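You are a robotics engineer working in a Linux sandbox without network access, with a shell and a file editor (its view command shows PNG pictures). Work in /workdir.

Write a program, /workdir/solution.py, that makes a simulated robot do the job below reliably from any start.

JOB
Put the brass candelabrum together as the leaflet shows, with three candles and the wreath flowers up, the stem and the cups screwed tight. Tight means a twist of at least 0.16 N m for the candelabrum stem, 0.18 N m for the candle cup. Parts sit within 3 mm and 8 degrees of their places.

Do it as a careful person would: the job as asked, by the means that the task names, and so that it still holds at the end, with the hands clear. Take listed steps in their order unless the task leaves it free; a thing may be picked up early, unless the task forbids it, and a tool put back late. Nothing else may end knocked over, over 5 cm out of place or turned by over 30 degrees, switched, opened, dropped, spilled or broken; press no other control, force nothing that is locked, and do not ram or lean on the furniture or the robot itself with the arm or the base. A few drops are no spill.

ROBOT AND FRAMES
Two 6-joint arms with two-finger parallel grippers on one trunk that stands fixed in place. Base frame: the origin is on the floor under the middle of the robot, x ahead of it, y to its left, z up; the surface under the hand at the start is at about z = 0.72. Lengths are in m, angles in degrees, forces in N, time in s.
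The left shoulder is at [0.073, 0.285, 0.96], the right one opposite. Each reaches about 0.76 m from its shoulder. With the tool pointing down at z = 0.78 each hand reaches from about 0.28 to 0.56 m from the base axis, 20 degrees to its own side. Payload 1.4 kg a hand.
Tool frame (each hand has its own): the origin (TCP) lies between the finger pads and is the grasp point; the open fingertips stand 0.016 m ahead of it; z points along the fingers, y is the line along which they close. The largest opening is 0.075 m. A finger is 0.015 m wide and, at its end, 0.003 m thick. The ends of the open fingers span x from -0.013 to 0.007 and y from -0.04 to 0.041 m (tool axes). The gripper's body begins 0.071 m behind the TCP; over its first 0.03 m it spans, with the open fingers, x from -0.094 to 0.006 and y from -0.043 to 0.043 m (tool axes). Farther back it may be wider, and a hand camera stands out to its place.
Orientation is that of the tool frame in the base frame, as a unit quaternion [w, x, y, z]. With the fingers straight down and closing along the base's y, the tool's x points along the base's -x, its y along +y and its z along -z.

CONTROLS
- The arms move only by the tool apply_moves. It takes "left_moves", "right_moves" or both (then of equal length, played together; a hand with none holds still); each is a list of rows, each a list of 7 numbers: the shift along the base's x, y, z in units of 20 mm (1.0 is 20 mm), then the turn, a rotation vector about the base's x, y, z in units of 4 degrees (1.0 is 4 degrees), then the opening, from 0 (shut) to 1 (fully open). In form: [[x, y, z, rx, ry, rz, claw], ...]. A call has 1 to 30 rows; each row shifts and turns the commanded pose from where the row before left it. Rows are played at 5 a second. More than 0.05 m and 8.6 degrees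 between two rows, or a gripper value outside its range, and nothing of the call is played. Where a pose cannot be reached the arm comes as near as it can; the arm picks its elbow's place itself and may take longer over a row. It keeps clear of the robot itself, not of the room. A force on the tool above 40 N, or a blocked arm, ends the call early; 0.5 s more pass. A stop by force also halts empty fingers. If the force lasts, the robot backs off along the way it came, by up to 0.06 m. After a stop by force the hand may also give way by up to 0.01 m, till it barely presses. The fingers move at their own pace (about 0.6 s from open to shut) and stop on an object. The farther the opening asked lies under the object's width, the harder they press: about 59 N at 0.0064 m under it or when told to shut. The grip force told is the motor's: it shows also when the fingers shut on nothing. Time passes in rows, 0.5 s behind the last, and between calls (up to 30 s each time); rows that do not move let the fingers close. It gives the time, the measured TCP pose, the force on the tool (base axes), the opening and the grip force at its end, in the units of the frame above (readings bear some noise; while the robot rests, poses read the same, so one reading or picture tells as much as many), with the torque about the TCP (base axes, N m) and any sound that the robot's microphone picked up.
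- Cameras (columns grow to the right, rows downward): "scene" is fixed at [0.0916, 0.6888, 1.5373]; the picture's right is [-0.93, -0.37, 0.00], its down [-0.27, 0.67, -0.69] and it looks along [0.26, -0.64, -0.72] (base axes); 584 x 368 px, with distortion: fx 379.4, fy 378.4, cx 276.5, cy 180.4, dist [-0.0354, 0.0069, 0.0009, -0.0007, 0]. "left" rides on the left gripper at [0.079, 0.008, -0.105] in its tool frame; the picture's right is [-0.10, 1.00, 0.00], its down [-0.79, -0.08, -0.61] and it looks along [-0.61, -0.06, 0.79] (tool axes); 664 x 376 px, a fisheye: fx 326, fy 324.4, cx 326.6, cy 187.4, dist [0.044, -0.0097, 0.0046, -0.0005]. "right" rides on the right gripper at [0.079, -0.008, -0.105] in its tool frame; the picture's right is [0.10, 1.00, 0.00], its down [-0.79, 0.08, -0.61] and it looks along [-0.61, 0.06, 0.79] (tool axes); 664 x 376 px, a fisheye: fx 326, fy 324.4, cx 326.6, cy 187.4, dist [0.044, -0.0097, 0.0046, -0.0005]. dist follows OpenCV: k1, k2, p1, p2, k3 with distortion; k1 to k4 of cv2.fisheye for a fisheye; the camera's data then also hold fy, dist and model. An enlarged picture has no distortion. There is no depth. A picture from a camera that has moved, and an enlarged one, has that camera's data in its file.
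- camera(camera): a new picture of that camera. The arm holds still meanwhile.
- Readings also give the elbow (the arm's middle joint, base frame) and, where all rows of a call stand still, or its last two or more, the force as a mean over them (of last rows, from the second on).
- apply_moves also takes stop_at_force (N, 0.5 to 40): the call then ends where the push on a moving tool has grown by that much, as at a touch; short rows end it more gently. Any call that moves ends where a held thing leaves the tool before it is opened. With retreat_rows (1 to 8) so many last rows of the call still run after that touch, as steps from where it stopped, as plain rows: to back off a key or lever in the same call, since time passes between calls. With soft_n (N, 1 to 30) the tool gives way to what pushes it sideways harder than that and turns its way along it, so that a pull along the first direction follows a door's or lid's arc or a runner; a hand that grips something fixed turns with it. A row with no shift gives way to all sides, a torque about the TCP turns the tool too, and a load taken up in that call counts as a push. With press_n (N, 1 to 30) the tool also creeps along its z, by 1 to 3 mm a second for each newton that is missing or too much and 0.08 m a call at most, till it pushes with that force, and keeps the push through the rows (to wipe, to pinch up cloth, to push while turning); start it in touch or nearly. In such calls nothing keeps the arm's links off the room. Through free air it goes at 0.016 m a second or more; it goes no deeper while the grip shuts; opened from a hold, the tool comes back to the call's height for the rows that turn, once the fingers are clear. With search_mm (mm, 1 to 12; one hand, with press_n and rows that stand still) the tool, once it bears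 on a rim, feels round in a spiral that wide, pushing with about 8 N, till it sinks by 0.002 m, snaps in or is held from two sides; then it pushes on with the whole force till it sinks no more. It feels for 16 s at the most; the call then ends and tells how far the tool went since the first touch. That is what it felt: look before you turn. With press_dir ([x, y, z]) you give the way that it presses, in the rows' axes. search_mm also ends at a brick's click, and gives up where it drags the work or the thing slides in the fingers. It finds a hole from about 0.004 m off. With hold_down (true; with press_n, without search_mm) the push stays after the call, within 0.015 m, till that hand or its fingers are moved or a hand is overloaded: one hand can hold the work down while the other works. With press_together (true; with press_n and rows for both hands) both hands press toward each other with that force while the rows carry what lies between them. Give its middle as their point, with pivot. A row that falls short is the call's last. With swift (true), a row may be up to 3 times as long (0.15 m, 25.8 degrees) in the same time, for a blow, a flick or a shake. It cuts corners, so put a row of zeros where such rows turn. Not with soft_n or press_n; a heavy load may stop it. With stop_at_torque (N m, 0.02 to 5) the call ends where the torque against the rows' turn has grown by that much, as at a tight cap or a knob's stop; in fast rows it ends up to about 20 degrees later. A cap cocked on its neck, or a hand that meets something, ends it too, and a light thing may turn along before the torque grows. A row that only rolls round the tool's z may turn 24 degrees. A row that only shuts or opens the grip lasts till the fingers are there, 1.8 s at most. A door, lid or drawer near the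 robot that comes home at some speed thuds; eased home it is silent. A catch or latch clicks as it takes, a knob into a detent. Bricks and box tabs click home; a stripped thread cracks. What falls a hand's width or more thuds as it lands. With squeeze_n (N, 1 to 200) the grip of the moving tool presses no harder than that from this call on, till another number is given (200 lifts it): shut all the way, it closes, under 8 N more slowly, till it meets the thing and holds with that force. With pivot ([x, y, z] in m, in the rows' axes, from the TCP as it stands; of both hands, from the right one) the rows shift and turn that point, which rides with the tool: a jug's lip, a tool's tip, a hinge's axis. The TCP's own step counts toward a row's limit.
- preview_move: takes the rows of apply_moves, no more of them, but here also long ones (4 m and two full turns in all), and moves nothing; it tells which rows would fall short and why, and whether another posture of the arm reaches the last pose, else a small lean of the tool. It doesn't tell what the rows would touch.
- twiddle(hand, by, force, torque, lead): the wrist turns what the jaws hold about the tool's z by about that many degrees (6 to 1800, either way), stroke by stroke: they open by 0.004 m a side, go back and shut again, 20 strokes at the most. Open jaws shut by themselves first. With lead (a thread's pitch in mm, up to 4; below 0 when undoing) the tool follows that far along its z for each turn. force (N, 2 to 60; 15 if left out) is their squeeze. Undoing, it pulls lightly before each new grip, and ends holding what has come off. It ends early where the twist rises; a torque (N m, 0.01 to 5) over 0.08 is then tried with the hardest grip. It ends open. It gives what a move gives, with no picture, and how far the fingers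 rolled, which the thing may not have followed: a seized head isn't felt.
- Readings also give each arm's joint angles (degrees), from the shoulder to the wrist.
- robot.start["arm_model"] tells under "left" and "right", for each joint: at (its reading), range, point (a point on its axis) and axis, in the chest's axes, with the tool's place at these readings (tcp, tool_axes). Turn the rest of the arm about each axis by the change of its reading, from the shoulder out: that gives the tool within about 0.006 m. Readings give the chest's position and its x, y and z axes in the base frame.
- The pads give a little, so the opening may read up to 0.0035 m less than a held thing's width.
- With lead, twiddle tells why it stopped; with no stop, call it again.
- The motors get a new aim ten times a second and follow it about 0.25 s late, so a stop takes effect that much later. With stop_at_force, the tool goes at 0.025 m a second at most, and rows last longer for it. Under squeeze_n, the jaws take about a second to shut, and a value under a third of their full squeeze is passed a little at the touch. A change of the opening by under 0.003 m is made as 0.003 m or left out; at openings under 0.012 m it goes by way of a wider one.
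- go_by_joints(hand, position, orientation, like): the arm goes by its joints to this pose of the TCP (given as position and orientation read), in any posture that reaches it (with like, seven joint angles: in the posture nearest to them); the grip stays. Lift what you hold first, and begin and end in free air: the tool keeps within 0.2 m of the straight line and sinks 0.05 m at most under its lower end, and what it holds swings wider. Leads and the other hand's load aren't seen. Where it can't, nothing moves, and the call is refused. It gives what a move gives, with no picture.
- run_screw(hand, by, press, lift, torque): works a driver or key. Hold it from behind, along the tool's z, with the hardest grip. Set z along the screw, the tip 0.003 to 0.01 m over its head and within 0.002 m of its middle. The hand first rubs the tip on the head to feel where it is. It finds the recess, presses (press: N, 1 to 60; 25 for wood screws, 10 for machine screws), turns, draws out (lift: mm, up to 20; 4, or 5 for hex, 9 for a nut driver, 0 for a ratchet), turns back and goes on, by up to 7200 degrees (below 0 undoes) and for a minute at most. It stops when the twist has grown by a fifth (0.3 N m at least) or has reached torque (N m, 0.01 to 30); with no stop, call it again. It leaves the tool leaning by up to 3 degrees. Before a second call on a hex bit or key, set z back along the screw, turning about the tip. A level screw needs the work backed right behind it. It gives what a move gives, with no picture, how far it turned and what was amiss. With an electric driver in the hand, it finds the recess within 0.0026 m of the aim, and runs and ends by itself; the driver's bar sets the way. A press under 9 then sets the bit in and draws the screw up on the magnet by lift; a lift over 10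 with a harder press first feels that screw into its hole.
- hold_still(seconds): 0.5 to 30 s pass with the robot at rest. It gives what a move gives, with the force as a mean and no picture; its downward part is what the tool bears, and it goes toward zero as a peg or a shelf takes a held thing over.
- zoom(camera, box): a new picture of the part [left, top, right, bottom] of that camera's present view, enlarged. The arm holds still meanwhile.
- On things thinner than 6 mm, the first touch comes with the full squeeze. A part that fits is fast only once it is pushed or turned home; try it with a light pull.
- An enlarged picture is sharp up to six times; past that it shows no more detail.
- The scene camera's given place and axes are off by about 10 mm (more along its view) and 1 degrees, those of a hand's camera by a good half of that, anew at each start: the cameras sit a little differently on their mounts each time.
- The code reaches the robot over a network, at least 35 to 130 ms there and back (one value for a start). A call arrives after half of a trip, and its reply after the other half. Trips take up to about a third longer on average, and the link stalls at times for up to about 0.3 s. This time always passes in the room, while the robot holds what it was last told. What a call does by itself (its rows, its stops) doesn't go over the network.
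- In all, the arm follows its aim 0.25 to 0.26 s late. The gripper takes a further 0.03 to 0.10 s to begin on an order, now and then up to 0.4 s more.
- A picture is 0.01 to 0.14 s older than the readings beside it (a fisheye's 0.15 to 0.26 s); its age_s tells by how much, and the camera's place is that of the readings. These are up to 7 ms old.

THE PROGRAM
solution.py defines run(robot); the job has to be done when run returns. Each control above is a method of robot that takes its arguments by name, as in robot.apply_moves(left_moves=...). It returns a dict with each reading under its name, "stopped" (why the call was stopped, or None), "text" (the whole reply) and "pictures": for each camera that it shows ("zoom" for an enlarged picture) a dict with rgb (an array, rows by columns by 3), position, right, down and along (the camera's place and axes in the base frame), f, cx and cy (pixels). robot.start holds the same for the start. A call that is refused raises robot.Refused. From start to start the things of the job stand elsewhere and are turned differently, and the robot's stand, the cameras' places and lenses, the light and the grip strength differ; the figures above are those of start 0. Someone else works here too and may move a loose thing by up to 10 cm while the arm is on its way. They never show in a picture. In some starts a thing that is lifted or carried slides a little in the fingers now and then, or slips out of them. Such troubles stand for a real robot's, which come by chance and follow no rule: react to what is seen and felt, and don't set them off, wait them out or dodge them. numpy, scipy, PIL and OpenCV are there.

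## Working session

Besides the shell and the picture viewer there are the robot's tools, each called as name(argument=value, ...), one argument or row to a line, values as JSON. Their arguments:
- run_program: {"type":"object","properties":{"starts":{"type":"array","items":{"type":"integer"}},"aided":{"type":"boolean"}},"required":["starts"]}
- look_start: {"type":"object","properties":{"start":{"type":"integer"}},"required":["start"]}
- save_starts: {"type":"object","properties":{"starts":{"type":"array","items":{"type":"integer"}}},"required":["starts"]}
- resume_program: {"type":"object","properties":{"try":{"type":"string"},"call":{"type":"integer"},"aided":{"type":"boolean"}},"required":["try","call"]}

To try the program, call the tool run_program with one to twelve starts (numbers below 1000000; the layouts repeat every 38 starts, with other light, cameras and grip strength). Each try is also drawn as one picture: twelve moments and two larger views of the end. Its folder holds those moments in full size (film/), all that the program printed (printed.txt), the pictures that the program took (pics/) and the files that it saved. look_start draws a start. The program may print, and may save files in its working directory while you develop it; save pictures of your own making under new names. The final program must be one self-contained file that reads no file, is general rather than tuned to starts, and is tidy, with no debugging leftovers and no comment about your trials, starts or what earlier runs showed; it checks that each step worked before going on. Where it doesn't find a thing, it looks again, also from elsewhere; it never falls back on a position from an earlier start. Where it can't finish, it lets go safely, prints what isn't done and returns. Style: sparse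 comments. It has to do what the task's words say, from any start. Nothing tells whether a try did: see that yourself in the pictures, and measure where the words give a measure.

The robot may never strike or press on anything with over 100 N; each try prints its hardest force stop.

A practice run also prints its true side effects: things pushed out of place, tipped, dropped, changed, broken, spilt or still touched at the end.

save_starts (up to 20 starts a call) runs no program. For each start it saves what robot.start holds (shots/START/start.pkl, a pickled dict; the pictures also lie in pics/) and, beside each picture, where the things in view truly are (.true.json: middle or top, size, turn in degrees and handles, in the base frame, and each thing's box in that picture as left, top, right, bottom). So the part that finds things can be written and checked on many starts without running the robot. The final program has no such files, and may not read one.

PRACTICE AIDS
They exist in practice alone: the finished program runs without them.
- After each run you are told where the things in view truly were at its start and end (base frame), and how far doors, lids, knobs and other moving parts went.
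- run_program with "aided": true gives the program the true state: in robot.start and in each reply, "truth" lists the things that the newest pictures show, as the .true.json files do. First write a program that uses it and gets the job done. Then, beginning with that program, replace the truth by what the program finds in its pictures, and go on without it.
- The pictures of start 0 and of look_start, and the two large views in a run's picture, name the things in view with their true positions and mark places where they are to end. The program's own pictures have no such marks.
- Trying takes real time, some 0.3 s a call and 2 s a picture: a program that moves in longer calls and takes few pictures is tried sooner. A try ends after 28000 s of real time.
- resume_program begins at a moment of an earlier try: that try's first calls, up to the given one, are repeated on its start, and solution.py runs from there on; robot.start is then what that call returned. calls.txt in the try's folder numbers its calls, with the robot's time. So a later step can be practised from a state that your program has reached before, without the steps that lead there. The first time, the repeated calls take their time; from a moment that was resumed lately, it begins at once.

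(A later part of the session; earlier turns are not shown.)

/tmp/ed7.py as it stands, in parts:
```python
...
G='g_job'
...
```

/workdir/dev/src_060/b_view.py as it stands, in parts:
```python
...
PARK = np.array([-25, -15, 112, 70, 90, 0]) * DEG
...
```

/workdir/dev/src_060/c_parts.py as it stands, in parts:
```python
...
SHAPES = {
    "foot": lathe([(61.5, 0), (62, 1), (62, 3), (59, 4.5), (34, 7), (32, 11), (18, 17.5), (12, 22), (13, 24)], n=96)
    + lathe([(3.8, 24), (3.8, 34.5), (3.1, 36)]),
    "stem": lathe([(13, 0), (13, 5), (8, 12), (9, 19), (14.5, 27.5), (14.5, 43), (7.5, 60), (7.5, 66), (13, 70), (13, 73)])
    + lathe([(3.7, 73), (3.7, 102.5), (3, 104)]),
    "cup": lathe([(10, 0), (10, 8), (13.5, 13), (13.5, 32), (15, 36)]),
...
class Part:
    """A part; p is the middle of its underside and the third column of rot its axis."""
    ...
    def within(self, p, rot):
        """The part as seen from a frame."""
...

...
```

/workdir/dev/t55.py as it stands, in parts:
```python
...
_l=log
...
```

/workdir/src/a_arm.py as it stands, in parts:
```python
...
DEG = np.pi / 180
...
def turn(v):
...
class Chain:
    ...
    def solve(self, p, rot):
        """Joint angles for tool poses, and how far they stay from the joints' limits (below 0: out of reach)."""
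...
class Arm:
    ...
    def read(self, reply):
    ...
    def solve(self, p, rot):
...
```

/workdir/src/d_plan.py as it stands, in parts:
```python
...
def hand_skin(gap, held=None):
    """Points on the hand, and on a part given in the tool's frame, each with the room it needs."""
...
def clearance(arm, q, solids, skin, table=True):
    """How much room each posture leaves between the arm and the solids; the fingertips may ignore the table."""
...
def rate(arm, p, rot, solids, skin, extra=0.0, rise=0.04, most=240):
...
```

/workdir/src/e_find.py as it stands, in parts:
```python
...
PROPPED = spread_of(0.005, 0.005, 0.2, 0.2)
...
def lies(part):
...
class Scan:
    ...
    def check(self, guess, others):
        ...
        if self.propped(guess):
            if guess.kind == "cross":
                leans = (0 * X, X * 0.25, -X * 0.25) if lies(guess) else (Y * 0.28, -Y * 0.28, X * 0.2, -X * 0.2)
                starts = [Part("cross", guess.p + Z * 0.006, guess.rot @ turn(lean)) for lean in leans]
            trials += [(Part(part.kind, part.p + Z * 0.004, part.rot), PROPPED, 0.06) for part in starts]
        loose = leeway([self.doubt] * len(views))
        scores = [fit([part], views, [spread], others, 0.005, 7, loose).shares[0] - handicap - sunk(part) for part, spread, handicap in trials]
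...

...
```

```bash
cd /workdir && python3 - <<'EOF'
import sys;sys.path.insert(0,'dev');from ed import *
sub('e_find','''            if guess.kind == "cross":
                leans = (0 * X, X * 0.25, -X * 0.25) if lies(guess) else (Y * 0.28, -Y * 0.28, X * 0.2, -X * 0.2)
                starts = [Part("cross", guess.p + Z * 0.006, guess.rot @ turn(lean)) for lean in leans]
            trials += [(Part(part.kind, part.p + Z * 0.004, part.rot), PROPPED, 0.06) for part in starts]
''','''            if guess.kind == "cross":
                starts = [Part("cross", guess.p + Z * 0.006, guess.rot @ turn(X * lean)) for lean in (-0.2, 0.2)]
                trials = [] if lies(guess) else trials
            trials += [(Part(part.kind, part.p + Z * 0.004, part.rot), PROPPED, 0.06) for part in starts]
''')
EOF
time python3 dev/t55.py 062_start20:464  062_start13:465| cut -c1-200; rm -f hidden.pkl
cat > dev/t56.py <<'EOF'
import sys;ARGS=sys.argv[1:];sys.argv=['']
__name__='x';exec(open('dev/pv.py').read())
def load(r):
    class U(pickle.Unpickler):
        def persistent_load(s,k): return {'robot':lambda:None,'none':lambda:None,'hidden':lambda:None,'class':lambda:globals()[k[1]],'rgb':lambda:np.zeros(k[1],np.uint8),'shape':lambda:SHAPES[k[1]]}[k[0]]()
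    job=Job.__new__(Job);job.__dict__.update(U(io.BytesIO(pickle.load(open(f'/tmp/j_{r}.pkl','rb')))).load());return job
for r in ARGS:
    j=load(r);part=j.loose('cross')[0];arm=j.arms[0]
    p,rot,ag=grasps(part);skin=hand_skin(.026);S=j.solids(arm,other=PARK)
    q,room=arm.solve(p,rot)
    c=rate(arm,p,rot,S,skin,ag,most=1000)
    for k in np.flatnonzero(np.isfinite(ag)&(room>2*DEG))[::3]:
        cl=[clearance(arm,q[k],[s],skin,False) for s in S];i=np.argmin(cl)
        h=part.within(p[k],rot[k]);G=j.goals('cross',0)
        c2=rate(arm,*tool_for(h,G[0],G[1]),j.solids(arm,[part],PARK),hand_skin(.02),G[2],G[3]).min()
        print(np.round(p[k],3),np.round(h.axis,2),round(ag[k],2),round(room[k]/DEG),round(cl[i]*1e3,1),np.round(S[i].half*1e3),round(c[k],1),round(c2,1))
EOF
python3 dev/t56.py 062_start20 062_start21
```

```text
  guess cross 0.6 0.46
062_start20 527 18 ['foot', 'stem', 'wreath', 'pan', 'pan', 'cup', 'pan', 'cross', 'cup', 'cup', 'candle', 'candle', 'candle']
   [0.4477 0.3972 0.735 ] [ 0.3025 -0.9528  0.0253] (np.float64(6.7347618924622665), 'left', array([-0.0193,  0.0319, -0.0003]), array([-0.8347, -0.2588, -0.486 ])) 5.074020675925913
  guess cross 0.29 0.77
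062_start13 529 16 ['foot', 'stem', 'wreath', 'pan', 'pan', 'pan', 'cup', 'cup', 'cup', 'candle', 'candle', 'candle', 'cross']
   [0.5609 0.478  0.7939] [0.2863 0.0447 0.9571] (np.float64(1.2000596190133335), 'left', array([ 0.0075, -0.    ,  0.0106]), array([-0.5736,  0.    , -0.8192])) 0.39461316235090976
[0.409 0.399 0.735] [0.48 0.24 0.84] 1.16 28 -95.8 [300. 300.  70.] inf inf
[0.409 0.399 0.735] [0.59 0.25 0.76] 0.47 23 -88.5 [300. 300.  70.] inf inf
[0.409 0.4   0.736] [0.56 0.24 0.79] 1.18 32 -97.9 [300. 300.  70.] inf inf
[0.409 0.399 0.735] [0.66 0.25 0.71] 0.47 28 -82.0 [300. 300.  70.] inf inf
[0.409 0.402 0.737] [0.59 0.23 0.77] 2.07 20 -100.4 [300. 300.  70.] inf inf
[0.409 0.399 0.735] [0.69 0.26 0.68] 0.0 34 -81.8 [300. 300.  70.] inf inf
[0.406 0.4   0.737] [0.78 0.22 0.59] 2.07 30 -59.4 [84. 28. 65.] inf inf
[0.409 0.399 0.736] [0.71 0.26 0.65] 0.5 35 -83.3 [300. 300.  70.] inf inf
[0.407 0.4   0.737] [0.8  0.24 0.55] 1.22 35 -57.1 [300. 300.  70.] inf inf
[0.409 0.401 0.738] [0.74 0.24 0.62] 1.23 32 -84.8 [300. 300.  70.] inf inf
[0.408 0.399 0.737] [0.82 0.25 0.51] 0.52 33 -50.5 [300. 300.  70.] inf inf
[0.409 0.402 0.739] [0.77 0.23 0.59] 2.11 18 -86.6 [300. 300.  70.] inf inf
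[0.409 0.399 0.735] [0.84 0.26 0.48] 0.01 30 -47.4 [300. 300.  70.] inf inf
[0.406 0.4   0.739] [0.9  0.22 0.37] 2.11 26 -15.3 [84. 28. 65.] inf inf
[0.409 0.4   0.737] [0.86 0.26 0.45] 0.54 29 -46.3 [300. 300.  70.] inf inf
[0.407 0.399 0.738] [0.91 0.24 0.32] 1.25 28 -8.8 [84. 28. 65.] inf inf
[0.409 0.401 0.739] [0.88 0.24 0.41] 1.26 27 -51.5 [300. 300.  70.] inf inf
[0.408 0.399 0.738] [0.92 0.25 0.28] 0.54 26 -7.0 [71. 41.  6.] inf inf
[0.41  0.401 0.739] [0.9  0.23 0.37] 2.13 15 -63.2 [68. 78. 65.] inf inf
[0.409 0.399 0.736] [0.93 0.26 0.25] 0.03 24 -12.6 [68. 78. 65.] inf inf
[0.406 0.398 0.739] [0.97 0.22 0.12] 2.13 20 -7.4 [71. 41.  6.] inf inf
[0.409 0.399 0.738] [0.94 0.26 0.21] 0.55 22 -17.0 [68. 78. 65.] inf inf
[0.407 0.398 0.739] [0.97 0.24 0.08] 1.26 21 -7.4 [71. 41.  6.] inf inf
[0.41  0.4   0.739] [0.95 0.24 0.17] 1.26 21 -27.1 [68. 78. 65.] inf inf
[0.408 0.399 0.737] [0.97 0.25 0.04] 0.54 19 -7.0 [71. 41.  6.] inf inf
[0.411 0.4   0.739] [0.97 0.23 0.13] 2.12 10 -37.3 [68. 78. 65.] inf inf
[0.409 0.399 0.736] [ 0.97  0.26 -0.  ] 0.02 17 -14.1 [12. 12. 38.] inf inf
[0.407 0.397 0.739] [ 0.97  0.22 -0.13] 2.12 15 -7.3 [71. 41.  6.] inf inf
[0.409 0.399 0.738] [ 0.97  0.26 -0.04] 0.55 16 -12.4 [12. 12. 38.] inf inf
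[0.408 0.398 0.739] [ 0.95  0.24 -0.18] 1.26 13 -7.3 [71. 41.  6.] inf inf
[0.411 0.399 0.739] [ 0.97  0.24 -0.08] 1.28 16 -11.5 [ 9. 12. 35.] inf inf
[0.409 0.398 0.738] [ 0.94  0.25 -0.22] 0.56 11 -6.8 [71. 41.  6.] inf inf
[0.412 0.399 0.74 ] [ 0.97  0.23 -0.13] 2.15 4 -14.4 [12. 12. 38.] inf inf
[0.409 0.398 0.737] [ 0.93  0.26 -0.25] 0.06 10 -12.8 [12. 12. 38.] inf 7.5
[0.407 0.396 0.74 ] [ 0.9   0.22 -0.38] 2.15 5 -7.4 [71. 41.  6.] inf 1.1
[0.409 0.398 0.737] [ 0.91  0.26 -0.33] 0.07 7 -12.5 [12. 12. 38.] inf 2.8
[0.412 0.398 0.74 ] [ 0.91  0.24 -0.33] 1.3 9 -11.7 [ 9. 12. 35.] inf 5.2
[0.412 0.397 0.74 ] [ 0.88  0.24 -0.41] 1.3 7 -12.4 [12. 12. 38.] inf 6.1
[0.409 0.399 0.735] [-0.44 -0.25 -0.86] 0.47 4 -48.8 [  7. 251. 165.] inf 2.9
[0.409 0.399 0.735] [-0.51 -0.25 -0.82] 0.47 13 -40.5 [  7. 251. 165.] inf 5.6
[0.409 0.399 0.735] [-0.62 -0.26 -0.74] 0.0 12 -26.5 [  7. 251. 165.] inf 5.2
[0.409 0.396 0.737] [-0.52 -0.22 -0.83] 2.06 28 -36.7 [  7. 251. 165.] inf 3.8
[0.409 0.398 0.736] [-0.65 -0.25 -0.72] 0.49 27 -22.3 [  7. 251. 165.] inf inf
[0.41  0.398 0.736] [-0.71 -0.26 -0.65] 0.49 8 -22.3 [  7. 251. 165.] inf 5.2
[0.409 0.396 0.737] [-0.68 -0.24 -0.69] 1.23 39 -16.4 [  7. 251. 165.] inf 1.1
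[0.409 0.398 0.735] [-0.79 -0.26 -0.56] 0.01 29 -6.6 [13. 13. 10.] inf 5.3
[0.409 0.395 0.738] [-0.72 -0.22 -0.66] 2.11 36 -11.2 [  7. 251. 165.] inf 0.8
[0.409 0.398 0.736] [-0.83 -0.26 -0.49] 0.02 34 -7.1 [12. 12. 38.] inf 1.6
[0.408 0.395 0.739] [-0.77 -0.22 -0.6 ] 2.11 39 -7.3 [71. 41.  6.] inf 0.8
[0.409 0.398 0.736] [-0.87 -0.26 -0.41] 0.03 38 -9.8 [12. 12. 38.] inf 2.1
[0.408 0.396 0.739] [-0.82 -0.22 -0.53] 2.12 43 -7.5 [71. 41.  6.] inf 0.9
[0.409 0.398 0.736] [-0.91 -0.26 -0.33] 0.03 42 -13.9 [12. 12. 38.] inf 3.6
[0.408 0.396 0.739] [-0.86 -0.22 -0.45] 2.13 44 -7.3 [71. 41.  6.] inf 1.1
[0.409 0.398 0.736] [-0.93 -0.26 -0.25] 0.03 45 -13.0 [12. 12. 38.] inf inf
[0.408 0.396 0.739] [-0.9  -0.22 -0.38] 2.13 39 -7.3 [71. 41.  6.] inf 1.2
[0.409 0.398 0.736] [-0.95 -0.26 -0.17] 0.03 49 -9.2 [12. 12. 38.] inf inf
[0.407 0.397 0.739] [-0.93 -0.22 -0.3 ] 2.12 35 -7.2 [71. 41.  6.] inf 3.0
[0.41  0.398 0.738] [-0.96 -0.26 -0.13] 0.54 34 -10.6 [12. 12. 38.] inf inf
[0.408 0.398 0.738] [-0.95 -0.24 -0.18] 1.25 40 -7.3 [71. 41.  6.] inf inf
[0.41  0.399 0.738] [-0.97 -0.24  0.  ] 1.25 21 -13.6 [12. 12. 38.] inf inf
[0.409 0.398 0.737] [-0.97 -0.25 -0.05] 0.54 47 -6.4 [71. 41.  6.] inf inf
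[0.411 0.4   0.739] [-0.97 -0.23  0.13] 2.12 6 -19.3 [300. 300.  70.] inf inf
[0.409 0.399 0.736] [-0.96 -0.26  0.08] 0.04 48 -9.3 [12. 12. 38.] inf inf
[0.407 0.398 0.739] [-0.97 -0.22 -0.05] 2.13 25 -7.3 [71. 41.  6.] inf inf
[0.409 0.399 0.738] [-0.96 -0.26  0.13] 0.56 41 -9.8 [12. 12. 38.] inf inf
[0.407 0.398 0.739] [-0.97 -0.24  0.08] 1.28 32 -7.0 [71. 41.  6.] inf inf
[0.41  0.4   0.739] [-0.94 -0.24  0.25] 1.28 26 -27.8 [300. 300.  70.] inf inf
[0.408 0.399 0.739] [-0.95 -0.25  0.2 ] 0.58 41 -8.2 [84. 28. 65.] inf inf
[0.411 0.402 0.74 ] [-0.9  -0.23  0.37] 2.16 11 -41.9 [300. 300.  70.] inf inf
[0.408 0.399 0.737] [-0.91 -0.26  0.33] 0.07 42 -22.7 [300. 300.  70.] inf inf
[0.405 0.399 0.74 ] [-0.95 -0.22  0.21] 2.16 19 -7.1 [71. 41.  6.] inf inf
[0.409 0.4   0.739] [-0.89 -0.26  0.37] 0.59 40 -30.8 [300. 300.  70.] inf inf
[0.406 0.4   0.74 ] [-0.91 -0.24  0.32] 1.3 27 -15.7 [84. 28. 65.] inf inf
[0.409 0.402 0.74 ] [-0.84 -0.24  0.49] 1.3 30 -41.4 [300. 300.  70.] inf inf
[0.407 0.4   0.739] [-0.86 -0.25  0.44] 0.59 38 -28.5 [84. 28. 65.] inf inf
[0.41  0.404 0.74 ] [-0.77 -0.23  0.59] 2.16 14 -48.1 [300. 300.  70.] inf inf
[0.408 0.4   0.737] [-0.79 -0.26  0.55] 0.07 35 -35.4 [300. 300.  70.] inf inf
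[0.404 0.401 0.74 ] [-0.87 -0.22  0.45] 2.16 18 -24.8 [300. 300.  70.] inf inf
[0.408 0.401 0.739] [-0.77 -0.26  0.59] 0.59 34 -39.9 [300. 300.  70.] inf inf
[0.405 0.401 0.74 ] [-0.8  -0.24  0.55] 1.29 27 -34.0 [300. 300.  70.] inf inf
[0.408 0.403 0.74 ] [-0.69 -0.24  0.69] 1.29 31 -45.7 [300. 300.  70.] inf inf
[0.407 0.401 0.738] [-0.72 -0.25  0.65] 0.57 30 -38.4 [300. 300.  70.] inf inf
[0.408 0.405 0.74 ] [-0.59 -0.23  0.77] 2.14 15 -63.0 [300. 300.  70.] inf inf
[0.408 0.4   0.736] [-0.62 -0.26  0.74] 0.03 27 -38.6 [300. 300.  70.] inf inf
[0.404 0.402 0.739] [-0.72 -0.22  0.65] 2.13 22 -34.6 [300. 300.  70.] inf inf
[0.408 0.402 0.738] [-0.59 -0.26  0.77] 0.55 27 -42.1 [300. 300.  70.] inf inf
[0.405 0.402 0.738] [-0.63 -0.24  0.74] 1.25 23 -40.3 [300. 300.  70.] inf inf
[0.404 0.412 0.744] [0.48 0.24 0.84] 1.42 27 -102.5 [300. 300.  70.] inf inf
[0.402 0.407 0.742] [0.59 0.25 0.76] 0.69 23 -98.6 [300. 300.  70.] inf inf
[0.405 0.411 0.744] [0.56 0.24 0.79] 1.43 29 -109.6 [300. 300.  70.] inf inf
[0.402 0.406 0.743] [0.66 0.25 0.71] 0.71 28 -91.2 [300. 300.  70.] inf inf
[0.407 0.413 0.746] [0.59 0.23 0.77] 2.32 16 -112.2 [300. 300.  70.] inf inf
[0.405 0.405 0.742] [0.69 0.26 0.68] 0.22 34 -84.0 [300. 300.  70.] inf inf
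[0.397 0.406 0.746] [0.78 0.22 0.59] 2.32 29 -63.0 [300. 300.  70.] inf inf
[0.405 0.404 0.743] [0.74 0.26 0.62] 0.24 36 -67.9 [300. 300.  70.] inf inf
[0.406 0.406 0.745] [0.77 0.26 0.59] 0.77 34 -63.3 [300. 300.  70.] inf inf
[0.407 0.405 0.745] [0.82 0.26 0.52] 0.78 31 -50.1 [300. 300.  70.] inf inf
[0.408 0.404 0.746] [0.86 0.26 0.45] 0.79 29 -38.2 [300. 300.  70.] inf inf
[0.407 0.402 0.744] [0.91 0.26 0.33] 0.28 27 -16.4 [68. 78. 65.] inf inf
[0.41  0.401 0.746] [0.96 0.26 0.13] 0.8 21 -10.5 [12. 12. 38.] inf inf
[0.41  0.4   0.746] [0.97 0.26 0.04] 0.79 18 -14.6 [12. 12. 38.] inf inf
[0.409 0.398 0.744] [ 0.96  0.26 -0.09] 0.28 15 -9.9 [12. 12. 38.] inf inf
[0.411 0.395 0.746] [ 0.91  0.26 -0.33] 0.32 7 -9.2 [12. 12. 38.] inf 3.0
[0.413 0.392 0.741] [-0.55 -0.26 -0.79] 0.18 3 -29.1 [  7. 251. 165.] inf inf
[0.413 0.383 0.745] [-0.45 -0.22 -0.87] 2.3 19 -36.4 [  7. 251. 165.] inf 0.5
[0.412 0.387 0.745] [-0.55 -0.24 -0.8 ] 1.44 24 -26.3 [  7. 251. 165.] inf 0.9
[0.412 0.39  0.744] [-0.65 -0.25 -0.72] 0.74 25 -13.8 [  7. 251. 165.] inf 1.5
[0.413 0.393 0.743] [-0.74 -0.26 -0.62] 0.25 22 -6.5 [7. 7. 9.] inf 1.6
[0.415 0.393 0.745] [-0.77 -0.26 -0.59] 0.76 10 -6.4 [13. 13. 10.] inf 2.5
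[0.414 0.394 0.745] [-0.82 -0.26 -0.52] 0.78 15 -5.5 [13. 13. 10.] inf 2.2
[0.414 0.395 0.746] [-0.86 -0.26 -0.45] 0.79 19 -8.1 [12. 12. 38.] inf 2.5
[0.413 0.395 0.746] [-0.89 -0.26 -0.37] 0.8 23 -10.7 [12. 12. 38.] inf 3.1
[0.41  0.397 0.744] [-0.95 -0.26 -0.17] 0.28 47 -7.6 [12. 12. 38.] inf inf
[0.411 0.399 0.746] [-0.97 -0.26 -0.04] 0.79 35 -13.6 [12. 12. 38.] inf inf
[0.41  0.4   0.746] [-0.97 -0.26  0.04] 0.79 37 -13.2 [12. 12. 38.] inf inf
[0.407 0.401 0.746] [-0.93 -0.26  0.25] 0.32 43 -18.4 [300. 300.  70.] inf inf
[0.405 0.404 0.746] [-0.84 -0.26  0.48] 0.33 37 -36.6 [300. 300.  70.] inf inf
[0.403 0.408 0.745] [-0.69 -0.26  0.68] 0.3 28 -44.7 [300. 300.  70.] inf inf
[0.399 0.411 0.746] [-0.59 -0.25  0.76] 0.78 19 -44.9 [300. 300.  70.] inf inf
[0.477 0.424 0.737] [ 0.52 -0.22  0.82] 2.06 24 -117.4 [300. 300.  70.] inf inf
[0.477 0.424 0.737] [ 0.59 -0.22  0.77] 2.08 27 -102.9 [300. 300.  70.] inf inf
[0.477 0.423 0.737] [ 0.68 -0.24  0.69] 1.23 34 -84.7 [300. 300.  70.] inf inf
[0.478 0.422 0.737] [ 0.77 -0.25  0.59] 0.53 27 -70.9 [300. 300.  70.] inf inf
[0.479 0.421 0.735] [ 0.84 -0.26  0.48] 0.03 18 -62.5 [300. 300.  70.] inf inf
[0.476 0.423 0.739] [ 0.77 -0.22  0.6 ] 2.12 38 -58.9 [300. 300.  70.] inf inf
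[0.478 0.422 0.737] [ 0.86 -0.25  0.45] 0.55 39 -49.4 [68. 78. 65.] inf inf
[0.479 0.422 0.738] [ 0.92 -0.25  0.29] 0.56 9 -44.8 [300. 300.  70.] inf inf
[0.477 0.422 0.739] [ 0.88 -0.24  0.41] 1.28 52 -40.2 [68. 78. 65.] inf inf
[0.479 0.421 0.736] [ 0.93 -0.26  0.25] 0.05 31 -34.3 [68. 78. 65.] inf inf
[0.476 0.422 0.739] [ 0.9  -0.22  0.38] 2.14 51 -33.6 [68. 78. 65.] inf inf
[0.478 0.421 0.738] [ 0.94 -0.25  0.21] 0.56 51 -27.4 [68. 78. 65.] inf inf
[0.479 0.421 0.737] [ 0.97 -0.25  0.04] 0.56 19 -20.8 [68. 78. 65.] inf inf
[0.477 0.421 0.739] [ 0.95 -0.24  0.17] 1.27 49 -18.9 [68. 78. 65.] inf inf
[0.479 0.421 0.736] [ 0.97 -0.26  0.  ] 0.04 41 -14.1 [12. 12. 38.] inf inf
[0.476 0.421 0.739] [ 0.97 -0.22  0.13] 2.13 47 -14.0 [12. 12. 38.] inf inf
[0.478 0.42  0.738] [ 0.97 -0.25 -0.04] 0.56 45 -12.8 [ 9. 12. 35.] inf inf
[0.48  0.42  0.739] [ 0.94 -0.24 -0.25] 1.29 5 -38.1 [ 200. 1000.  140.] inf 7.5
[0.478 0.42  0.738] [ 0.96 -0.25 -0.12] 0.58 43 -10.1 [ 9. 12. 35.] inf inf
[0.48  0.419 0.74 ] [ 0.91 -0.24 -0.34] 1.31 7 -40.1 [ 200. 1000.  140.] inf 3.8
[0.478 0.42  0.739] [ 0.94 -0.25 -0.21] 0.59 41 -12.4 [12. 12. 38.] inf inf
[0.481 0.419 0.74 ] [ 0.88 -0.24 -0.41] 1.31 9 -41.5 [ 200. 1000.  140.] inf 3.7
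[0.478 0.419 0.739] [ 0.92 -0.25 -0.29] 0.6 39 -14.0 [12. 12. 38.] inf 2.5
[0.481 0.418 0.74 ] [ 0.84 -0.24 -0.49] 1.32 10 -42.3 [ 200. 1000.  140.] inf 3.7
[0.478 0.419 0.739] [ 0.89 -0.25 -0.37] 0.61 38 -10.7 [12. 12. 38.] inf 2.1
[0.481 0.417 0.74 ] [ 0.79 -0.24 -0.56] 1.32 12 -42.4 [ 200. 1000.  140.] inf 3.2
[0.478 0.418 0.739] [ 0.86 -0.25 -0.44] 0.61 36 -11.1 [12. 12. 38.] inf 1.9
[0.481 0.417 0.74 ] [ 0.74 -0.24 -0.63] 1.32 13 -41.9 [ 200. 1000.  140.] inf 3.1
[0.478 0.418 0.739] [ 0.82 -0.25 -0.52] 0.6 34 -13.3 [12. 12. 38.] inf 1.7
[0.481 0.416 0.74 ] [ 0.68 -0.24 -0.69] 1.31 14 -40.8 [ 200. 1000.  140.] inf 3.1
[0.478 0.417 0.739] [ 0.77 -0.25 -0.59] 0.6 32 -11.1 [12. 12. 38.] inf 2.1
[0.481 0.416 0.739] [ 0.62 -0.24 -0.75] 1.3 14 -39.0 [ 200. 1000.  140.] inf 2.5
[0.478 0.417 0.738] [ 0.71 -0.25 -0.65] 0.59 29 -12.3 [12. 12. 38.] inf 1.6
[0.48  0.415 0.739] [ 0.55 -0.24 -0.8 ] 1.29 14 -36.5 [ 200. 1000.  140.] inf 2.4
[0.478 0.416 0.738] [ 0.66 -0.25 -0.71] 0.58 27 -13.0 [12. 12. 38.] inf 1.1
[0.48  0.415 0.739] [ 0.48 -0.24 -0.84] 1.27 14 -33.4 [ 200. 1000.  140.] inf 2.0
[0.478 0.416 0.737] [ 0.59 -0.25 -0.77] 0.56 24 -13.8 [  7. 251. 165.] inf 1.2
[0.48  0.415 0.738] [ 0.41 -0.24 -0.88] 1.26 12 -30.7 [  7. 251. 165.] inf 1.8
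[0.478 0.417 0.737] [ 0.52 -0.25 -0.81] 0.54 20 -29.7 [  7. 251. 165.] inf 1.9
[0.479 0.421 0.734] [-0.52  0.25 -0.81] 0.47 21 -49.0 [  7. 251. 165.] inf inf
[0.479 0.421 0.734] [-0.44  0.25 -0.86] 0.47 23 -49.0 [  7. 251. 165.] inf 2.8
[0.478 0.419 0.736] [-0.63  0.24 -0.74] 1.18 24 -43.3 [  7. 251. 165.] inf inf
[0.479 0.421 0.734] [-0.52  0.25 -0.82] 0.47 28 -40.7 [  7. 251. 165.] inf 5.4
[0.478 0.418 0.736] [-0.69  0.24 -0.68] 1.21 29 -34.4 [  7. 251. 165.] inf 6.0
[0.479 0.42  0.735] [-0.59  0.25 -0.77] 0.49 32 -31.4 [  7. 251. 165.] inf 4.1
[0.478 0.418 0.737] [-0.75  0.24 -0.62] 1.23 34 -25.2 [  7. 251. 165.] inf 4.4
[0.479 0.419 0.736] [-0.65  0.25 -0.71] 0.51 33 -21.9 [  7. 251. 165.] inf inf
[0.478 0.418 0.737] [-0.8   0.24 -0.55] 1.24 35 -16.0 [  7. 251. 165.] inf inf
[0.479 0.419 0.736] [-0.71  0.25 -0.66] 0.53 33 -12.2 [  7. 251. 165.] inf 4.4
[0.477 0.418 0.738] [-0.84  0.24 -0.48] 1.26 33 -9.9 [13. 13. 10.] inf 5.1
[0.479 0.419 0.737] [-0.77  0.25 -0.59] 0.54 31 -10.4 [ 200. 1000.  140.] inf 1.2
[0.477 0.418 0.738] [-0.88  0.24 -0.41] 1.27 31 -12.4 [12. 12. 38.] inf 5.8
[0.479 0.419 0.737] [-0.81  0.25 -0.52] 0.55 29 -12.0 [ 200. 1000.  140.] inf 1.0
[0.477 0.419 0.739] [-0.91  0.24 -0.33] 1.27 29 -14.0 [12. 12. 38.] inf 4.6
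[0.479 0.419 0.737] [-0.86  0.25 -0.45] 0.56 28 -13.2 [ 200. 1000.  140.] inf 1.4
[0.477 0.419 0.739] [-0.94  0.24 -0.25] 1.28 27 -11.6 [12. 12. 38.] inf inf
[0.479 0.42  0.738] [-0.89  0.25 -0.37] 0.56 26 -14.1 [ 200. 1000.  140.] inf 2.1
[0.477 0.419 0.739] [-0.96  0.24 -0.16] 1.28 25 -12.7 [12. 12. 38.] inf inf
[0.479 0.42  0.738] [-0.92  0.25 -0.29] 0.56 24 -14.6 [ 200. 1000.  140.] inf 3.6
[0.477 0.42  0.739] [-0.97  0.24 -0.08] 1.28 23 -13.1 [12. 12. 38.] inf inf
[0.479 0.42  0.738] [-0.94  0.25 -0.21] 0.56 23 -14.7 [ 200. 1000.  140.] inf inf
[0.477 0.42  0.738] [-0.97  0.24  0.  ] 1.27 21 -14.0 [12. 12. 38.] inf inf
[0.479 0.42  0.737] [-0.96  0.25 -0.13] 0.55 21 -14.5 [ 200. 1000.  140.] inf inf
[0.477 0.421 0.738] [-0.97  0.24  0.09] 1.27 18 -12.5 [12. 12. 38.] inf inf
[0.479 0.421 0.737] [-0.97  0.25 -0.04] 0.55 19 -14.0 [ 200. 1000.  140.] inf inf
[0.477 0.421 0.739] [-0.95  0.24  0.17] 1.29 16 -17.2 [300. 300.  70.] inf inf
[0.479 0.421 0.738] [-0.97  0.25  0.04] 0.57 17 -13.1 [ 200. 1000.  140.] inf inf
[0.477 0.422 0.739] [-0.94  0.24  0.26] 1.3 14 -28.4 [300. 300.  70.] inf inf
< truncated lines 194-263 >
... 0.432 0.742] [ 0.91  0.25 -0.34] 1.13 21 -11.3 [10.  8. 48.] inf 13.4
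[0.407 0.432 0.742] [ 0.85  0.25 -0.46] 0.46 21 -6.7 [71. 42.  6.] inf 8.8
[0.407 0.432 0.742] [ 0.9   0.23 -0.38] 1.97 4 -13.1 [12. 12. 38.] inf inf
[0.407 0.432 0.742] [ 0.83  0.26 -0.49] 0.0 20 -9.7 [12. 12. 38.] inf 10.2
[0.407 0.432 0.742] [ 0.77  0.22 -0.6 ] 1.97 14 -6.7 [71. 42.  6.] inf 7.1
[0.407 0.432 0.742] [ 0.81  0.26 -0.53] 0.46 20 -12.0 [12. 12. 38.] inf 11.9
[0.407 0.432 0.742] [ 0.73  0.24 -0.64] 1.13 13 -6.9 [71. 42.  6.] inf 7.6
[0.407 0.432 0.742] [ 0.79  0.25 -0.56] 1.13 18 -11.0 [10.  8. 48.] inf 14.7
[0.407 0.432 0.742] [ 0.7   0.25 -0.66] 0.46 12 -6.8 [71. 42.  6.] inf 8.5
[0.407 0.432 0.742] [ 0.74  0.25 -0.63] 1.13 16 -11.4 [12. 12. 38.] inf 14.7
[0.407 0.432 0.742] [ 0.64  0.25 -0.72] 0.46 8 -6.1 [71. 42.  6.] inf 8.6
[0.407 0.432 0.742] [ 0.65  0.26 -0.72] 0.46 11 -12.4 [12. 12. 38.] inf 14.1
[0.407 0.432 0.742] [ 0.62  0.25 -0.75] 1.13 11 -12.5 [12. 12. 38.] inf 13.8
[0.407 0.432 0.742] [ 0.55  0.25 -0.8 ] 1.13 8 -12.2 [13. 13. 10.] inf 14.0
[0.407 0.432 0.742] [-0.4  -0.26 -0.88] 0.0 19 -33.2 [  7. 238. 165.] inf inf
[0.407 0.432 0.742] [-0.28 -0.22 -0.93] 1.97 22 -42.0 [  7. 238. 165.] inf inf
[0.407 0.432 0.742] [-0.47 -0.26 -0.84] 0.0 25 -24.7 [  7. 238. 165.] inf inf
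[0.407 0.432 0.742] [-0.36 -0.22 -0.91] 1.97 25 -34.5 [  7. 238. 165.] inf 10.8
[0.407 0.432 0.742] [-0.54 -0.26 -0.8 ] 0.0 30 -15.8 [  7. 238. 165.] inf 9.2
[0.407 0.432 0.742] [-0.44 -0.22 -0.87] 1.97 28 -26.8 [  7. 238. 165.] inf inf
[0.407 0.432 0.742] [-0.61 -0.26 -0.75] 0.0 34 -7.7 [13. 13. 10.] inf 11.1
[0.407 0.432 0.742] [-0.51 -0.22 -0.83] 1.97 32 -18.8 [  7. 238. 165.] inf 11.1
[0.407 0.432 0.742] [-0.65 -0.26 -0.72] 0.46 24 -12.1 [  7. 238. 165.] inf 9.4
[0.407 0.432 0.742] [-0.61 -0.24 -0.75] 1.13 40 -7.7 [13. 13. 10.] inf 11.4
[0.407 0.432 0.742] [-0.74 -0.25 -0.63] 1.13 16 -12.2 [13. 13. 10.] inf 9.7
[0.407 0.432 0.742] [-0.7  -0.25 -0.66] 0.46 48 -7.1 [13. 13. 10.] inf 11.1
[0.407 0.432 0.742] [-0.82 -0.23 -0.53] 1.97 4 -13.0 [13. 13. 10.] inf inf
[0.407 0.432 0.742] [-0.78 -0.26 -0.56] 0.0 44 -9.0 [12. 12. 38.] inf 10.9
[0.407 0.432 0.742] [-0.71 -0.22 -0.67] 1.97 44 -7.2 [71. 42.  6.] inf 6.9
[0.407 0.432 0.742] [-0.81 -0.26 -0.53] 0.46 31 -12.8 [12. 12. 38.] inf inf
[0.407 0.432 0.742] [-0.79 -0.24 -0.57] 1.13 48 -6.9 [71. 42.  6.] inf 7.0
[0.407 0.432 0.742] [-0.88 -0.25 -0.42] 1.13 20 -12.2 [12. 12. 38.] inf inf
[0.407 0.432 0.742] [-0.85 -0.25 -0.46] 0.46 47 -6.7 [71. 42.  6.] inf 7.0
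[0.407 0.432 0.742] [-0.93 -0.23 -0.3 ] 1.97 5 -12.2 [11. 12. 35.] inf inf
[0.407 0.432 0.742] [-0.9  -0.26 -0.34] 0.0 42 -10.4 [10.  8. 48.] inf 7.1
[0.407 0.432 0.742] [-0.86 -0.22 -0.46] 1.97 33 -7.1 [71. 42.  6.] inf 6.8
[0.407 0.432 0.742] [-0.92 -0.26 -0.3 ] 0.46 36 -11.2 [12. 12. 38.] inf 7.2
[0.407 0.432 0.742] [-0.91 -0.24 -0.35] 1.13 39 -5.1 [71. 42.  6.] inf 6.9
[0.407 0.432 0.742] [-0.95 -0.25 -0.17] 1.13 21 -13.9 [12. 12. 38.] inf inf
[0.407 0.432 0.742] [-0.94 -0.25 -0.22] 0.46 40 -5.7 [71. 42.  6.] inf inf
[0.407 0.432 0.742] [-0.97 -0.23 -0.05] 1.97 5 -13.0 [300. 300.  70.] inf inf
[0.407 0.432 0.742] [-0.96 -0.26 -0.1 ] 0.0 35 -10.2 [10.  8. 48.] inf inf
[0.407 0.432 0.742] [-0.95 -0.22 -0.22] 1.97 26 -6.9 [71. 42.  6.] inf inf
[0.407 0.432 0.742] [-0.97 -0.26 -0.05] 0.46 33 -12.0 [10.  8. 48.] inf inf
[0.407 0.432 0.742] [-0.97 -0.24 -0.1 ] 1.13 34 -5.3 [71. 42.  6.] inf inf
[0.407 0.432 0.742] [-0.97 -0.25  0.08] 1.13 21 -20.0 [300. 300.  70.] inf inf
[0.407 0.432 0.742] [-0.97 -0.25  0.03] 0.46 33 -14.5 [300. 300.  70.] inf inf
[0.407 0.432 0.742] [-0.95 -0.23  0.2 ] 1.97 4 -44.5 [300. 300.  70.] inf inf
[0.407 0.432 0.742] [-0.95 -0.26  0.16] 0.0 28 -30.3 [300. 300.  70.] inf inf
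[0.407 0.432 0.742] [-0.98 -0.22  0.03] 1.97 23 -11.5 [300. 300.  70.] inf inf
[0.407 0.432 0.742] [-0.95 -0.26  0.2 ] 0.46 27 -36.0 [300. 300.  70.] inf inf
[0.407 0.432 0.742] [-0.96 -0.24  0.15] 1.13 29 -27.7 [300. 300.  70.] inf inf
[0.407 0.432 0.742] [-0.92 -0.26  0.28] 0.46 25 -46.7 [300. 300.  70.] inf inf
[0.407 0.432 0.742] [-0.94 -0.24  0.24] 1.13 27 -34.7 [300. 300.  70.] inf inf
[0.407 0.432 0.742] [-0.9  -0.26  0.36] 0.46 22 -50.8 [300. 300.  70.] inf inf
[0.407 0.432 0.742] [-0.92 -0.24  0.32] 1.13 24 -40.6 [300. 300.  70.] inf inf
[0.407 0.432 0.742] [-0.86 -0.26  0.44] 0.46 19 -53.6 [300. 300.  70.] inf inf
[0.407 0.432 0.742] [-0.89 -0.24  0.4 ] 1.13 20 -45.4 [300. 300.  70.] inf inf
[0.407 0.432 0.742] [-0.82 -0.26  0.51] 0.46 17 -55.2 [300. 300.  70.] inf inf
[0.407 0.432 0.742] [-0.85 -0.24  0.47] 1.13 16 -49.0 [300. 300.  70.] inf inf
[0.407 0.432 0.742] [-0.77 -0.26  0.58] 0.46 13 -55.5 [300. 300.  70.] inf inf
[0.407 0.432 0.742] [-0.8  -0.24  0.54] 1.13 12 -47.5 [300. 300.  70.] inf inf
[0.407 0.432 0.742] [-0.72 -0.26  0.65] 0.46 10 -56.3 [300. 300.  70.] inf inf
[0.407 0.432 0.742] [-0.75 -0.24  0.61] 1.13 6 -51.0 [300. 300.  70.] inf inf
[0.407 0.432 0.742] [-0.66 -0.26  0.71] 0.46 6 -53.3 [300. 300.  70.] inf inf
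[0.401 0.443 0.749] [0.66 0.25 0.7 ] 0.68 22 -111.6 [300. 300.  70.] inf inf
[0.404 0.44  0.748] [0.69 0.26 0.67] 0.18 30 -115.8 [300. 300.  70.] inf inf
[0.394 0.444 0.751] [0.78 0.22 0.58] 2.26 18 -99.3 [300. 300.  70.] inf inf
[0.404 0.44  0.748] [0.75 0.26 0.61] 0.21 34 -96.8 [300. 300.  70.] inf inf
[0.395 0.442 0.752] [0.83 0.22 0.51] 2.27 22 -79.9 [300. 300.  70.] inf inf
[0.404 0.439 0.749] [0.8  0.26 0.54] 0.23 38 -79.0 [300. 300.  70.] inf inf
[0.396 0.44  0.752] [0.87 0.22 0.44] 2.29 27 -62.1 [300. 300.  70.] inf inf
[0.404 0.438 0.75 ] [0.84 0.26 0.47] 0.25 42 -62.3 [300. 300.  70.] inf inf
[0.406 0.44  0.752] [0.86 0.26 0.44] 0.77 29 -56.8 [300. 300.  70.] inf inf
[0.407 0.439 0.752] [0.9  0.26 0.36] 0.78 31 -43.2 [300. 300.  70.] inf inf
[0.407 0.438 0.752] [0.92 0.26 0.28] 0.79 32 -34.5 [300. 300.  70.] inf inf
[0.406 0.435 0.751] [0.95 0.26 0.16] 0.28 39 -16.8 [300. 300.  70.] inf inf
[0.409 0.434 0.752] [ 0.97  0.26 -0.05] 0.79 33 -12.2 [10.  8. 48.] inf inf
[0.409 0.433 0.752] [ 0.96  0.26 -0.13] 0.78 31 -10.5 [12. 12. 38.] inf inf
[0.408 0.431 0.751] [ 0.93  0.26 -0.26] 0.29 28 -7.1 [10.  8. 48.] inf 11.0
[0.409 0.429 0.752] [ 0.83  0.26 -0.49] 0.33 20 -7.6 [10.  8. 48.] inf 9.8
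[0.41  0.425 0.752] [ 0.67  0.26 -0.69] 0.32 10 -5.0 [10.  8. 48.] inf 9.7
[0.411 0.422 0.749] [-0.36 -0.25 -0.9 ] 0.69 22 -30.8 [  7. 238. 165.] inf 10.9
[0.413 0.422 0.749] [-0.44 -0.26 -0.86] 0.69 9 -30.8 [  7. 238. 165.] inf inf
[0.41  0.42  0.751] [-0.4  -0.24 -0.89] 1.42 29 -23.8 [  7. 238. 165.] inf 9.0
[0.412 0.424 0.75 ] [-0.51 -0.26 -0.82] 0.7 14 -21.7 [  7. 238. 165.] inf 8.9
[0.409 0.421 0.752] [-0.47 -0.24 -0.85] 1.44 32 -14.7 [  7. 238. 165.] inf 7.1
[0.412 0.424 0.75 ] [-0.58 -0.26 -0.77] 0.73 18 -12.2 [  7. 238. 165.] inf 10.9
[0.408 0.422 0.752] [-0.54 -0.24 -0.8 ] 1.45 36 -5.5 [  7. 238. 165.] inf 6.7
[0.41  0.427 0.75 ] [-0.67 -0.26 -0.69] 0.25 36 -6.5 [7. 7. 9.] inf 7.1
[0.409 0.428 0.75 ] [-0.73 -0.26 -0.63] 0.27 39 -6.4 [7. 7. 9.] inf 7.0
[0.409 0.428 0.751] [-0.78 -0.26 -0.56] 0.28 42 -5.0 [12. 12. 38.] inf 6.9
[0.409 0.429 0.751] [-0.83 -0.26 -0.49] 0.28 45 -4.4 [12. 12. 38.] 5.5 6.9
[0.408 0.432 0.751] [-0.93 -0.26 -0.26] 0.28 40 -6.9 [10.  8. 48.] inf 8.5
[0.407 0.432 0.751] [-0.95 -0.26 -0.18] 0.27 37 -8.5 [10.  8. 48.] inf inf
[0.407 0.433 0.751] [-0.96 -0.26 -0.1 ] 0.28 35 -7.5 [10.  8. 48.] inf inf
[0.406 0.436 0.752] [-0.95 -0.26  0.16] 0.32 28 -19.6 [300. 300.  70.] inf inf
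[0.404 0.439 0.752] [-0.88 -0.26  0.4 ] 0.33 19 -56.4 [300. 300.  70.] inf inf
[0.403 0.443 0.751] [-0.75 -0.26  0.61] 0.3 8 -64.6 [300. 300.  70.] inf inf
[0.479 0.444 0.741] [ 0.66 -0.23  0.71] 1.97 7 -118.4 [300. 300.  70.] inf inf
[0.479 0.444 0.741] [ 0.82 -0.26  0.51] 0.46 3 -79.5 [300. 300.  70.] inf inf
[0.479 0.444 0.741] [ 0.86 -0.26  0.44] 0.46 14 -63.2 [300. 300.  70.] inf inf
[0.479 0.444 0.741] [ 0.91 -0.26  0.32] 0.0 3 -52.8 [300. 300.  70.] inf inf
[0.479 0.444 0.741] [ 0.87 -0.23  0.44] 1.97 37 -55.6 [300. 300.  70.] inf inf
[0.479 0.444 0.741] [ 0.91 -0.25  0.33] 1.13 44 -37.9 [300. 300.  70.] inf inf
[0.479 0.444 0.741] [ 0.95 -0.26  0.2 ] 0.46 35 -30.8 [300. 300.  70.] inf inf
[0.479 0.444 0.741] [ 0.97 -0.25  0.03] 0.46 4 -23.9 [300. 300.  70.] inf inf
[0.479 0.444 0.741] [ 0.96 -0.25  0.16] 1.13 55 -23.2 [300. 300.  70.] inf inf
[0.479 0.444 0.741] [ 0.97 -0.26 -0.01] 0.0 30 -11.7 [11. 12. 35.] inf inf
[0.479 0.444 0.741] [ 0.97 -0.23  0.12] 1.97 54 -16.3 [300. 300.  70.] inf inf
[0.479 0.444 0.741] [ 0.97 -0.26 -0.05] 0.46 50 -12.8 [10.  8. 48.] inf inf
[0.479 0.444 0.741] [ 0.94 -0.25 -0.22] 0.46 21 -10.0 [12. 12. 38.] inf 16.2
[0.479 0.444 0.741] [ 0.97 -0.25 -0.09] 1.13 56 -14.9 [12. 12. 38.] inf inf
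[0.479 0.444 0.741] [ 0.92 -0.25 -0.3 ] 0.46 26 -10.1 [12. 12. 38.] inf 11.0
[0.479 0.444 0.741] [ 0.95 -0.25 -0.17] 1.13 54 -12.5 [11. 12. 35.] inf inf
[0.479 0.444 0.741] [ 0.89 -0.25 -0.38] 0.46 30 -8.0 [12. 12. 38.] inf 10.6
[0.479 0.444 0.741] [ 0.93 -0.25 -0.26] 1.13 52 -11.7 [12. 12. 38.] inf 14.2
[0.479 0.444 0.741] [ 0.85 -0.25 -0.46] 0.46 34 -8.9 [12. 12. 38.] inf 10.6
[0.479 0.444 0.741] [ 0.91 -0.25 -0.34] 1.13 51 -15.1 [12. 12. 38.] inf 12.2
[0.479 0.444 0.741] [ 0.81 -0.25 -0.53] 0.46 37 -9.9 [12. 12. 38.] inf 10.4
[0.479 0.444 0.741] [ 0.88 -0.25 -0.41] 1.13 49 -13.2 [12. 12. 38.] inf 12.8
[0.479 0.444 0.741] [ 0.74 -0.24 -0.63] 1.13 24 -7.1 [71. 42.  6.] inf 9.3
[0.479 0.444 0.741] [ 0.81 -0.26 -0.53] 0.46 49 -12.7 [12. 12. 38.] inf 11.0
[0.479 0.444 0.741] [ 0.65 -0.22 -0.73] 1.97 8 -7.3 [71. 42.  6.] inf 8.3
[0.479 0.444 0.741] [ 0.73 -0.26 -0.63] 0.0 49 -11.3 [12. 12. 38.] inf 10.8
[0.479 0.444 0.741] [ 0.82 -0.23 -0.53] 1.97 39 -12.4 [12. 12. 38.] inf inf
[0.479 0.444 0.741] [ 0.64 -0.25 -0.72] 0.46 43 -8.5 [12. 12. 38.] inf 10.3
[0.479 0.444 0.741] [ 0.74 -0.25 -0.63] 1.13 45 -13.6 [12. 12. 38.] inf 13.0
[0.479 0.444 0.741] [ 0.55 -0.24 -0.8 ] 1.13 35 -7.0 [71. 42.  6.] inf 9.3
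[0.479 0.444 0.741] [ 0.65 -0.26 -0.72] 0.46 43 -12.4 [12. 12. 38.] inf 12.9
[0.479 0.444 0.741] [ 0.44 -0.22 -0.87] 1.97 23 -7.1 [71. 42.  6.] inf 8.4
[0.479 0.444 0.741] [ 0.55 -0.26 -0.8 ] 0.0 35 -12.4 [12. 12. 38.] inf 12.5
[0.479 0.444 0.741] [ 0.65 -0.23 -0.72] 1.97 38 -13.7 [12. 12. 38.] inf inf
[0.479 0.444 0.741] [ 0.44 -0.25 -0.86] 0.46 28 -6.8 [71. 42.  6.] inf 11.1
[0.479 0.444 0.741] [ 0.55 -0.25 -0.8 ] 1.13 34 -14.3 [12. 12. 38.] inf 12.5
[0.479 0.444 0.741] [ 0.32 -0.24 -0.92] 1.13 22 -19.8 [  7. 238. 165.] inf 10.0
[0.479 0.444 0.741] [ 0.44 -0.26 -0.86] 0.46 27 -18.3 [  7. 238. 165.] inf 12.2
[0.479 0.444 0.741] [-0.4   0.26 -0.88] 0.0 20 -33.3 [  7. 238. 165.] inf inf
[0.479 0.444 0.741] [-0.52  0.23 -0.82] 1.97 24 -42.1 [  7. 238. 165.] inf inf
[0.479 0.444 0.741] [-0.36  0.25 -0.9 ] 0.46 18 -38.3 [  7. 238. 165.] inf 11.2
[0.479 0.444 0.741] [-0.55  0.25 -0.8 ] 1.13 25 -33.2 [  7. 238. 165.] inf 10.7
[0.479 0.444 0.741] [-0.4   0.24 -0.89] 1.13 15 -33.2 [  7. 238. 165.] inf inf
[0.479 0.444 0.741] [-0.58  0.26 -0.77] 0.46 21 -21.2 [  7. 238. 165.] inf inf
[0.479 0.444 0.741] [-0.44  0.22 -0.87] 1.97 14 -26.8 [  7. 238. 165.] inf inf
[0.479 0.444 0.741] [-0.61  0.26 -0.75] 0.0 18 -10.0 [12. 12. 38.] inf 11.1
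[0.479 0.444 0.741] [-0.71  0.23 -0.66] 1.97 25 -18.9 [  7. 238. 165.] inf inf
[0.479 0.444 0.741] [-0.58  0.25 -0.77] 0.46 17 -12.2 [  7. 238. 165.] inf 10.1
[0.479 0.444 0.741] [-0.74  0.25 -0.63] 1.13 21 -12.3 [12. 12. 38.] inf 9.8
[0.479 0.444 0.741] [-0.61  0.24 -0.75] 1.13 15 -7.7 [13. 13. 10.] inf inf
[0.479 0.444 0.741] [-0.76  0.26 -0.59] 0.46 18 -12.9 [12. 12. 38.] inf 10.3
[0.479 0.444 0.741] [-0.65  0.22 -0.73] 1.97 13 -7.3 [71. 42.  6.] inf 7.1
[0.479 0.444 0.741] [-0.79  0.26 -0.56] 0.0 15 -14.0 [12. 12. 38.] inf 11.0
[0.479 0.444 0.741] [-0.86  0.23 -0.45] 1.97 20 -12.6 [12. 12. 38.] inf inf
[0.479 0.444 0.741] [-0.76  0.25 -0.6 ] 0.46 14 -10.2 [12. 12. 38.] inf 7.3
[0.479 0.444 0.741] [-0.88  0.25 -0.41] 1.13 17 -14.3 [12. 12. 38.] inf inf
[0.479 0.444 0.741] [-0.79  0.24 -0.57] 1.13 12 -7.1 [71. 42.  6.] inf 6.9
[0.479 0.444 0.741] [-0.89  0.26 -0.38] 0.46 14 -11.0 [12. 12. 38.] inf 7.3
[0.479 0.444 0.741] [-0.82  0.22 -0.53] 1.97 6 -7.2 [71. 42.  6.] inf 6.8
[0.479 0.444 0.741] [-0.9   0.26 -0.34] 0.0 11 -13.0 [12. 12. 38.] inf 7.1
[0.479 0.444 0.741] [-0.95  0.23 -0.22] 1.97 15 -13.6 [11. 12. 35.] inf inf
[0.479 0.444 0.741] [-0.93  0.26 -0.26] 0.0 9 -13.8 [12. 12. 38.] inf 11.3
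[0.479 0.444 0.741] [-0.96  0.23 -0.13] 1.97 13 -14.2 [11. 12. 35.] inf inf
[0.479 0.444 0.741] [-0.95  0.26 -0.18] 0.0 8 -13.4 [12. 12. 38.] inf inf
[0.479 0.444 0.741] [-0.97  0.23 -0.05] 1.97 11 -13.9 [12. 12. 38.] inf inf
[0.479 0.444 0.741] [-0.96  0.26 -0.09] 0.0 6 -11.6 [10.  8. 48.] inf inf
[0.479 0.444 0.741] [-0.97  0.23  0.04] 1.97 9 -23.2 [300. 300.  70.] inf inf
[0.479 0.444 0.741] [-0.97  0.26 -0.01] 0.0 4 -12.9 [11. 12. 35.] inf inf
[0.479 0.444 0.741] [-0.97  0.23  0.12] 1.97 6 -33.8 [300. 300.  70.] inf inf
[0.479 0.444 0.741] [-0.95  0.23  0.2 ] 1.97 3 -45.0 [300. 300.  70.] inf inf
[0.473 0.456 0.752] [ 0.72 -0.23  0.65] 2.29 17 -90.7 [300. 300.  70.] inf inf
[0.478 0.45  0.752] [ 0.9  -0.26  0.36] 0.78 20 -47.7 [300. 300.  70.] inf inf
[0.48  0.447 0.751] [ 0.95 -0.26  0.16] 0.28 17 -25.2 [300. 300.  70.] inf inf
[0.481 0.444 0.752] [ 0.96 -0.25 -0.14] 0.79 14 -6.2 [10.  8. 48.] inf inf
[0.481 0.443 0.752] [ 0.94 -0.25 -0.22] 0.78 19 -6.3 [12. 12. 38.] inf 14.2
[0.479 0.443 0.751] [ 0.93 -0.26 -0.26] 0.29 41 -11.3 [12. 12. 38.] inf 11.5
[0.479 0.439 0.752] [ 0.83 -0.26 -0.49] 0.33 51 -11.9 [12. 12. 38.] inf 10.5
[0.478 0.436 0.752] [ 0.68 -0.26 -0.69] 0.32 45 -10.8 [10.  8. 48.] inf 10.4
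[0.478 0.432 0.751] [ 0.47 -0.26 -0.84] 0.29 30 -8.7 [12. 12. 38.] inf 10.6
[0.476 0.428 0.752] [ 0.44 -0.26 -0.86] 0.78 26 -8.8 [12. 12. 38.] inf 9.7
[0.475 0.43  0.75 ] [-0.48  0.25 -0.84] 1.4 24 -32.4 [  7. 238. 165.] inf inf
[0.48  0.429 0.75 ] [-0.32  0.24 -0.92] 1.4 19 -32.4 [  7. 238. 165.] inf 8.9
[0.477 0.434 0.749] [-0.51  0.26 -0.82] 0.71 25 -21.8 [  7. 238. 165.] inf 9.1
[0.482 0.429 0.752] [-0.36  0.22 -0.91] 2.27 17 -24.4 [  7. 238. 165.] inf 7.1
[0.478 0.436 0.749] [-0.55  0.26 -0.8 ] 0.22 21 -8.6 [  7. 238. 165.] inf inf
[0.473 0.431 0.752] [-0.65  0.23 -0.72] 2.29 28 -16.0 [  7. 238. 165.] inf 11.3
[0.479 0.434 0.75 ] [-0.51  0.25 -0.82] 0.73 19 -12.3 [  7. 238. 165.] inf 7.7
[0.475 0.434 0.752] [-0.68  0.25 -0.69] 1.45 24 -10.7 [12. 12. 38.] inf 10.2
[0.479 0.437 0.75 ] [-0.68  0.26 -0.69] 0.25 18 -8.1 [12. 12. 38.] inf 7.1
[0.479 0.438 0.75 ] [-0.73  0.26 -0.63] 0.27 17 -9.7 [12. 12. 38.] inf 7.0
[0.479 0.439 0.751] [-0.79  0.26 -0.56] 0.28 16 -12.5 [12. 12. 38.] inf 6.9
[0.479 0.44  0.751] [-0.83  0.26 -0.49] 0.28 14 -12.3 [12. 12. 38.] inf 6.9
[0.479 0.443 0.751] [-0.93  0.26 -0.26] 0.28 9 -12.9 [12. 12. 38.] inf 8.9
[0.479 0.443 0.75 ] [-0.95  0.26 -0.18] 0.27 8 -12.4 [12. 12. 38.] inf inf
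[0.479 0.444 0.751] [-0.96  0.26 -0.09] 0.28 6 -12.2 [10.  8. 48.] inf inf
real	0m37.667s
user	0m50.003s
sys	0m0.916s
```

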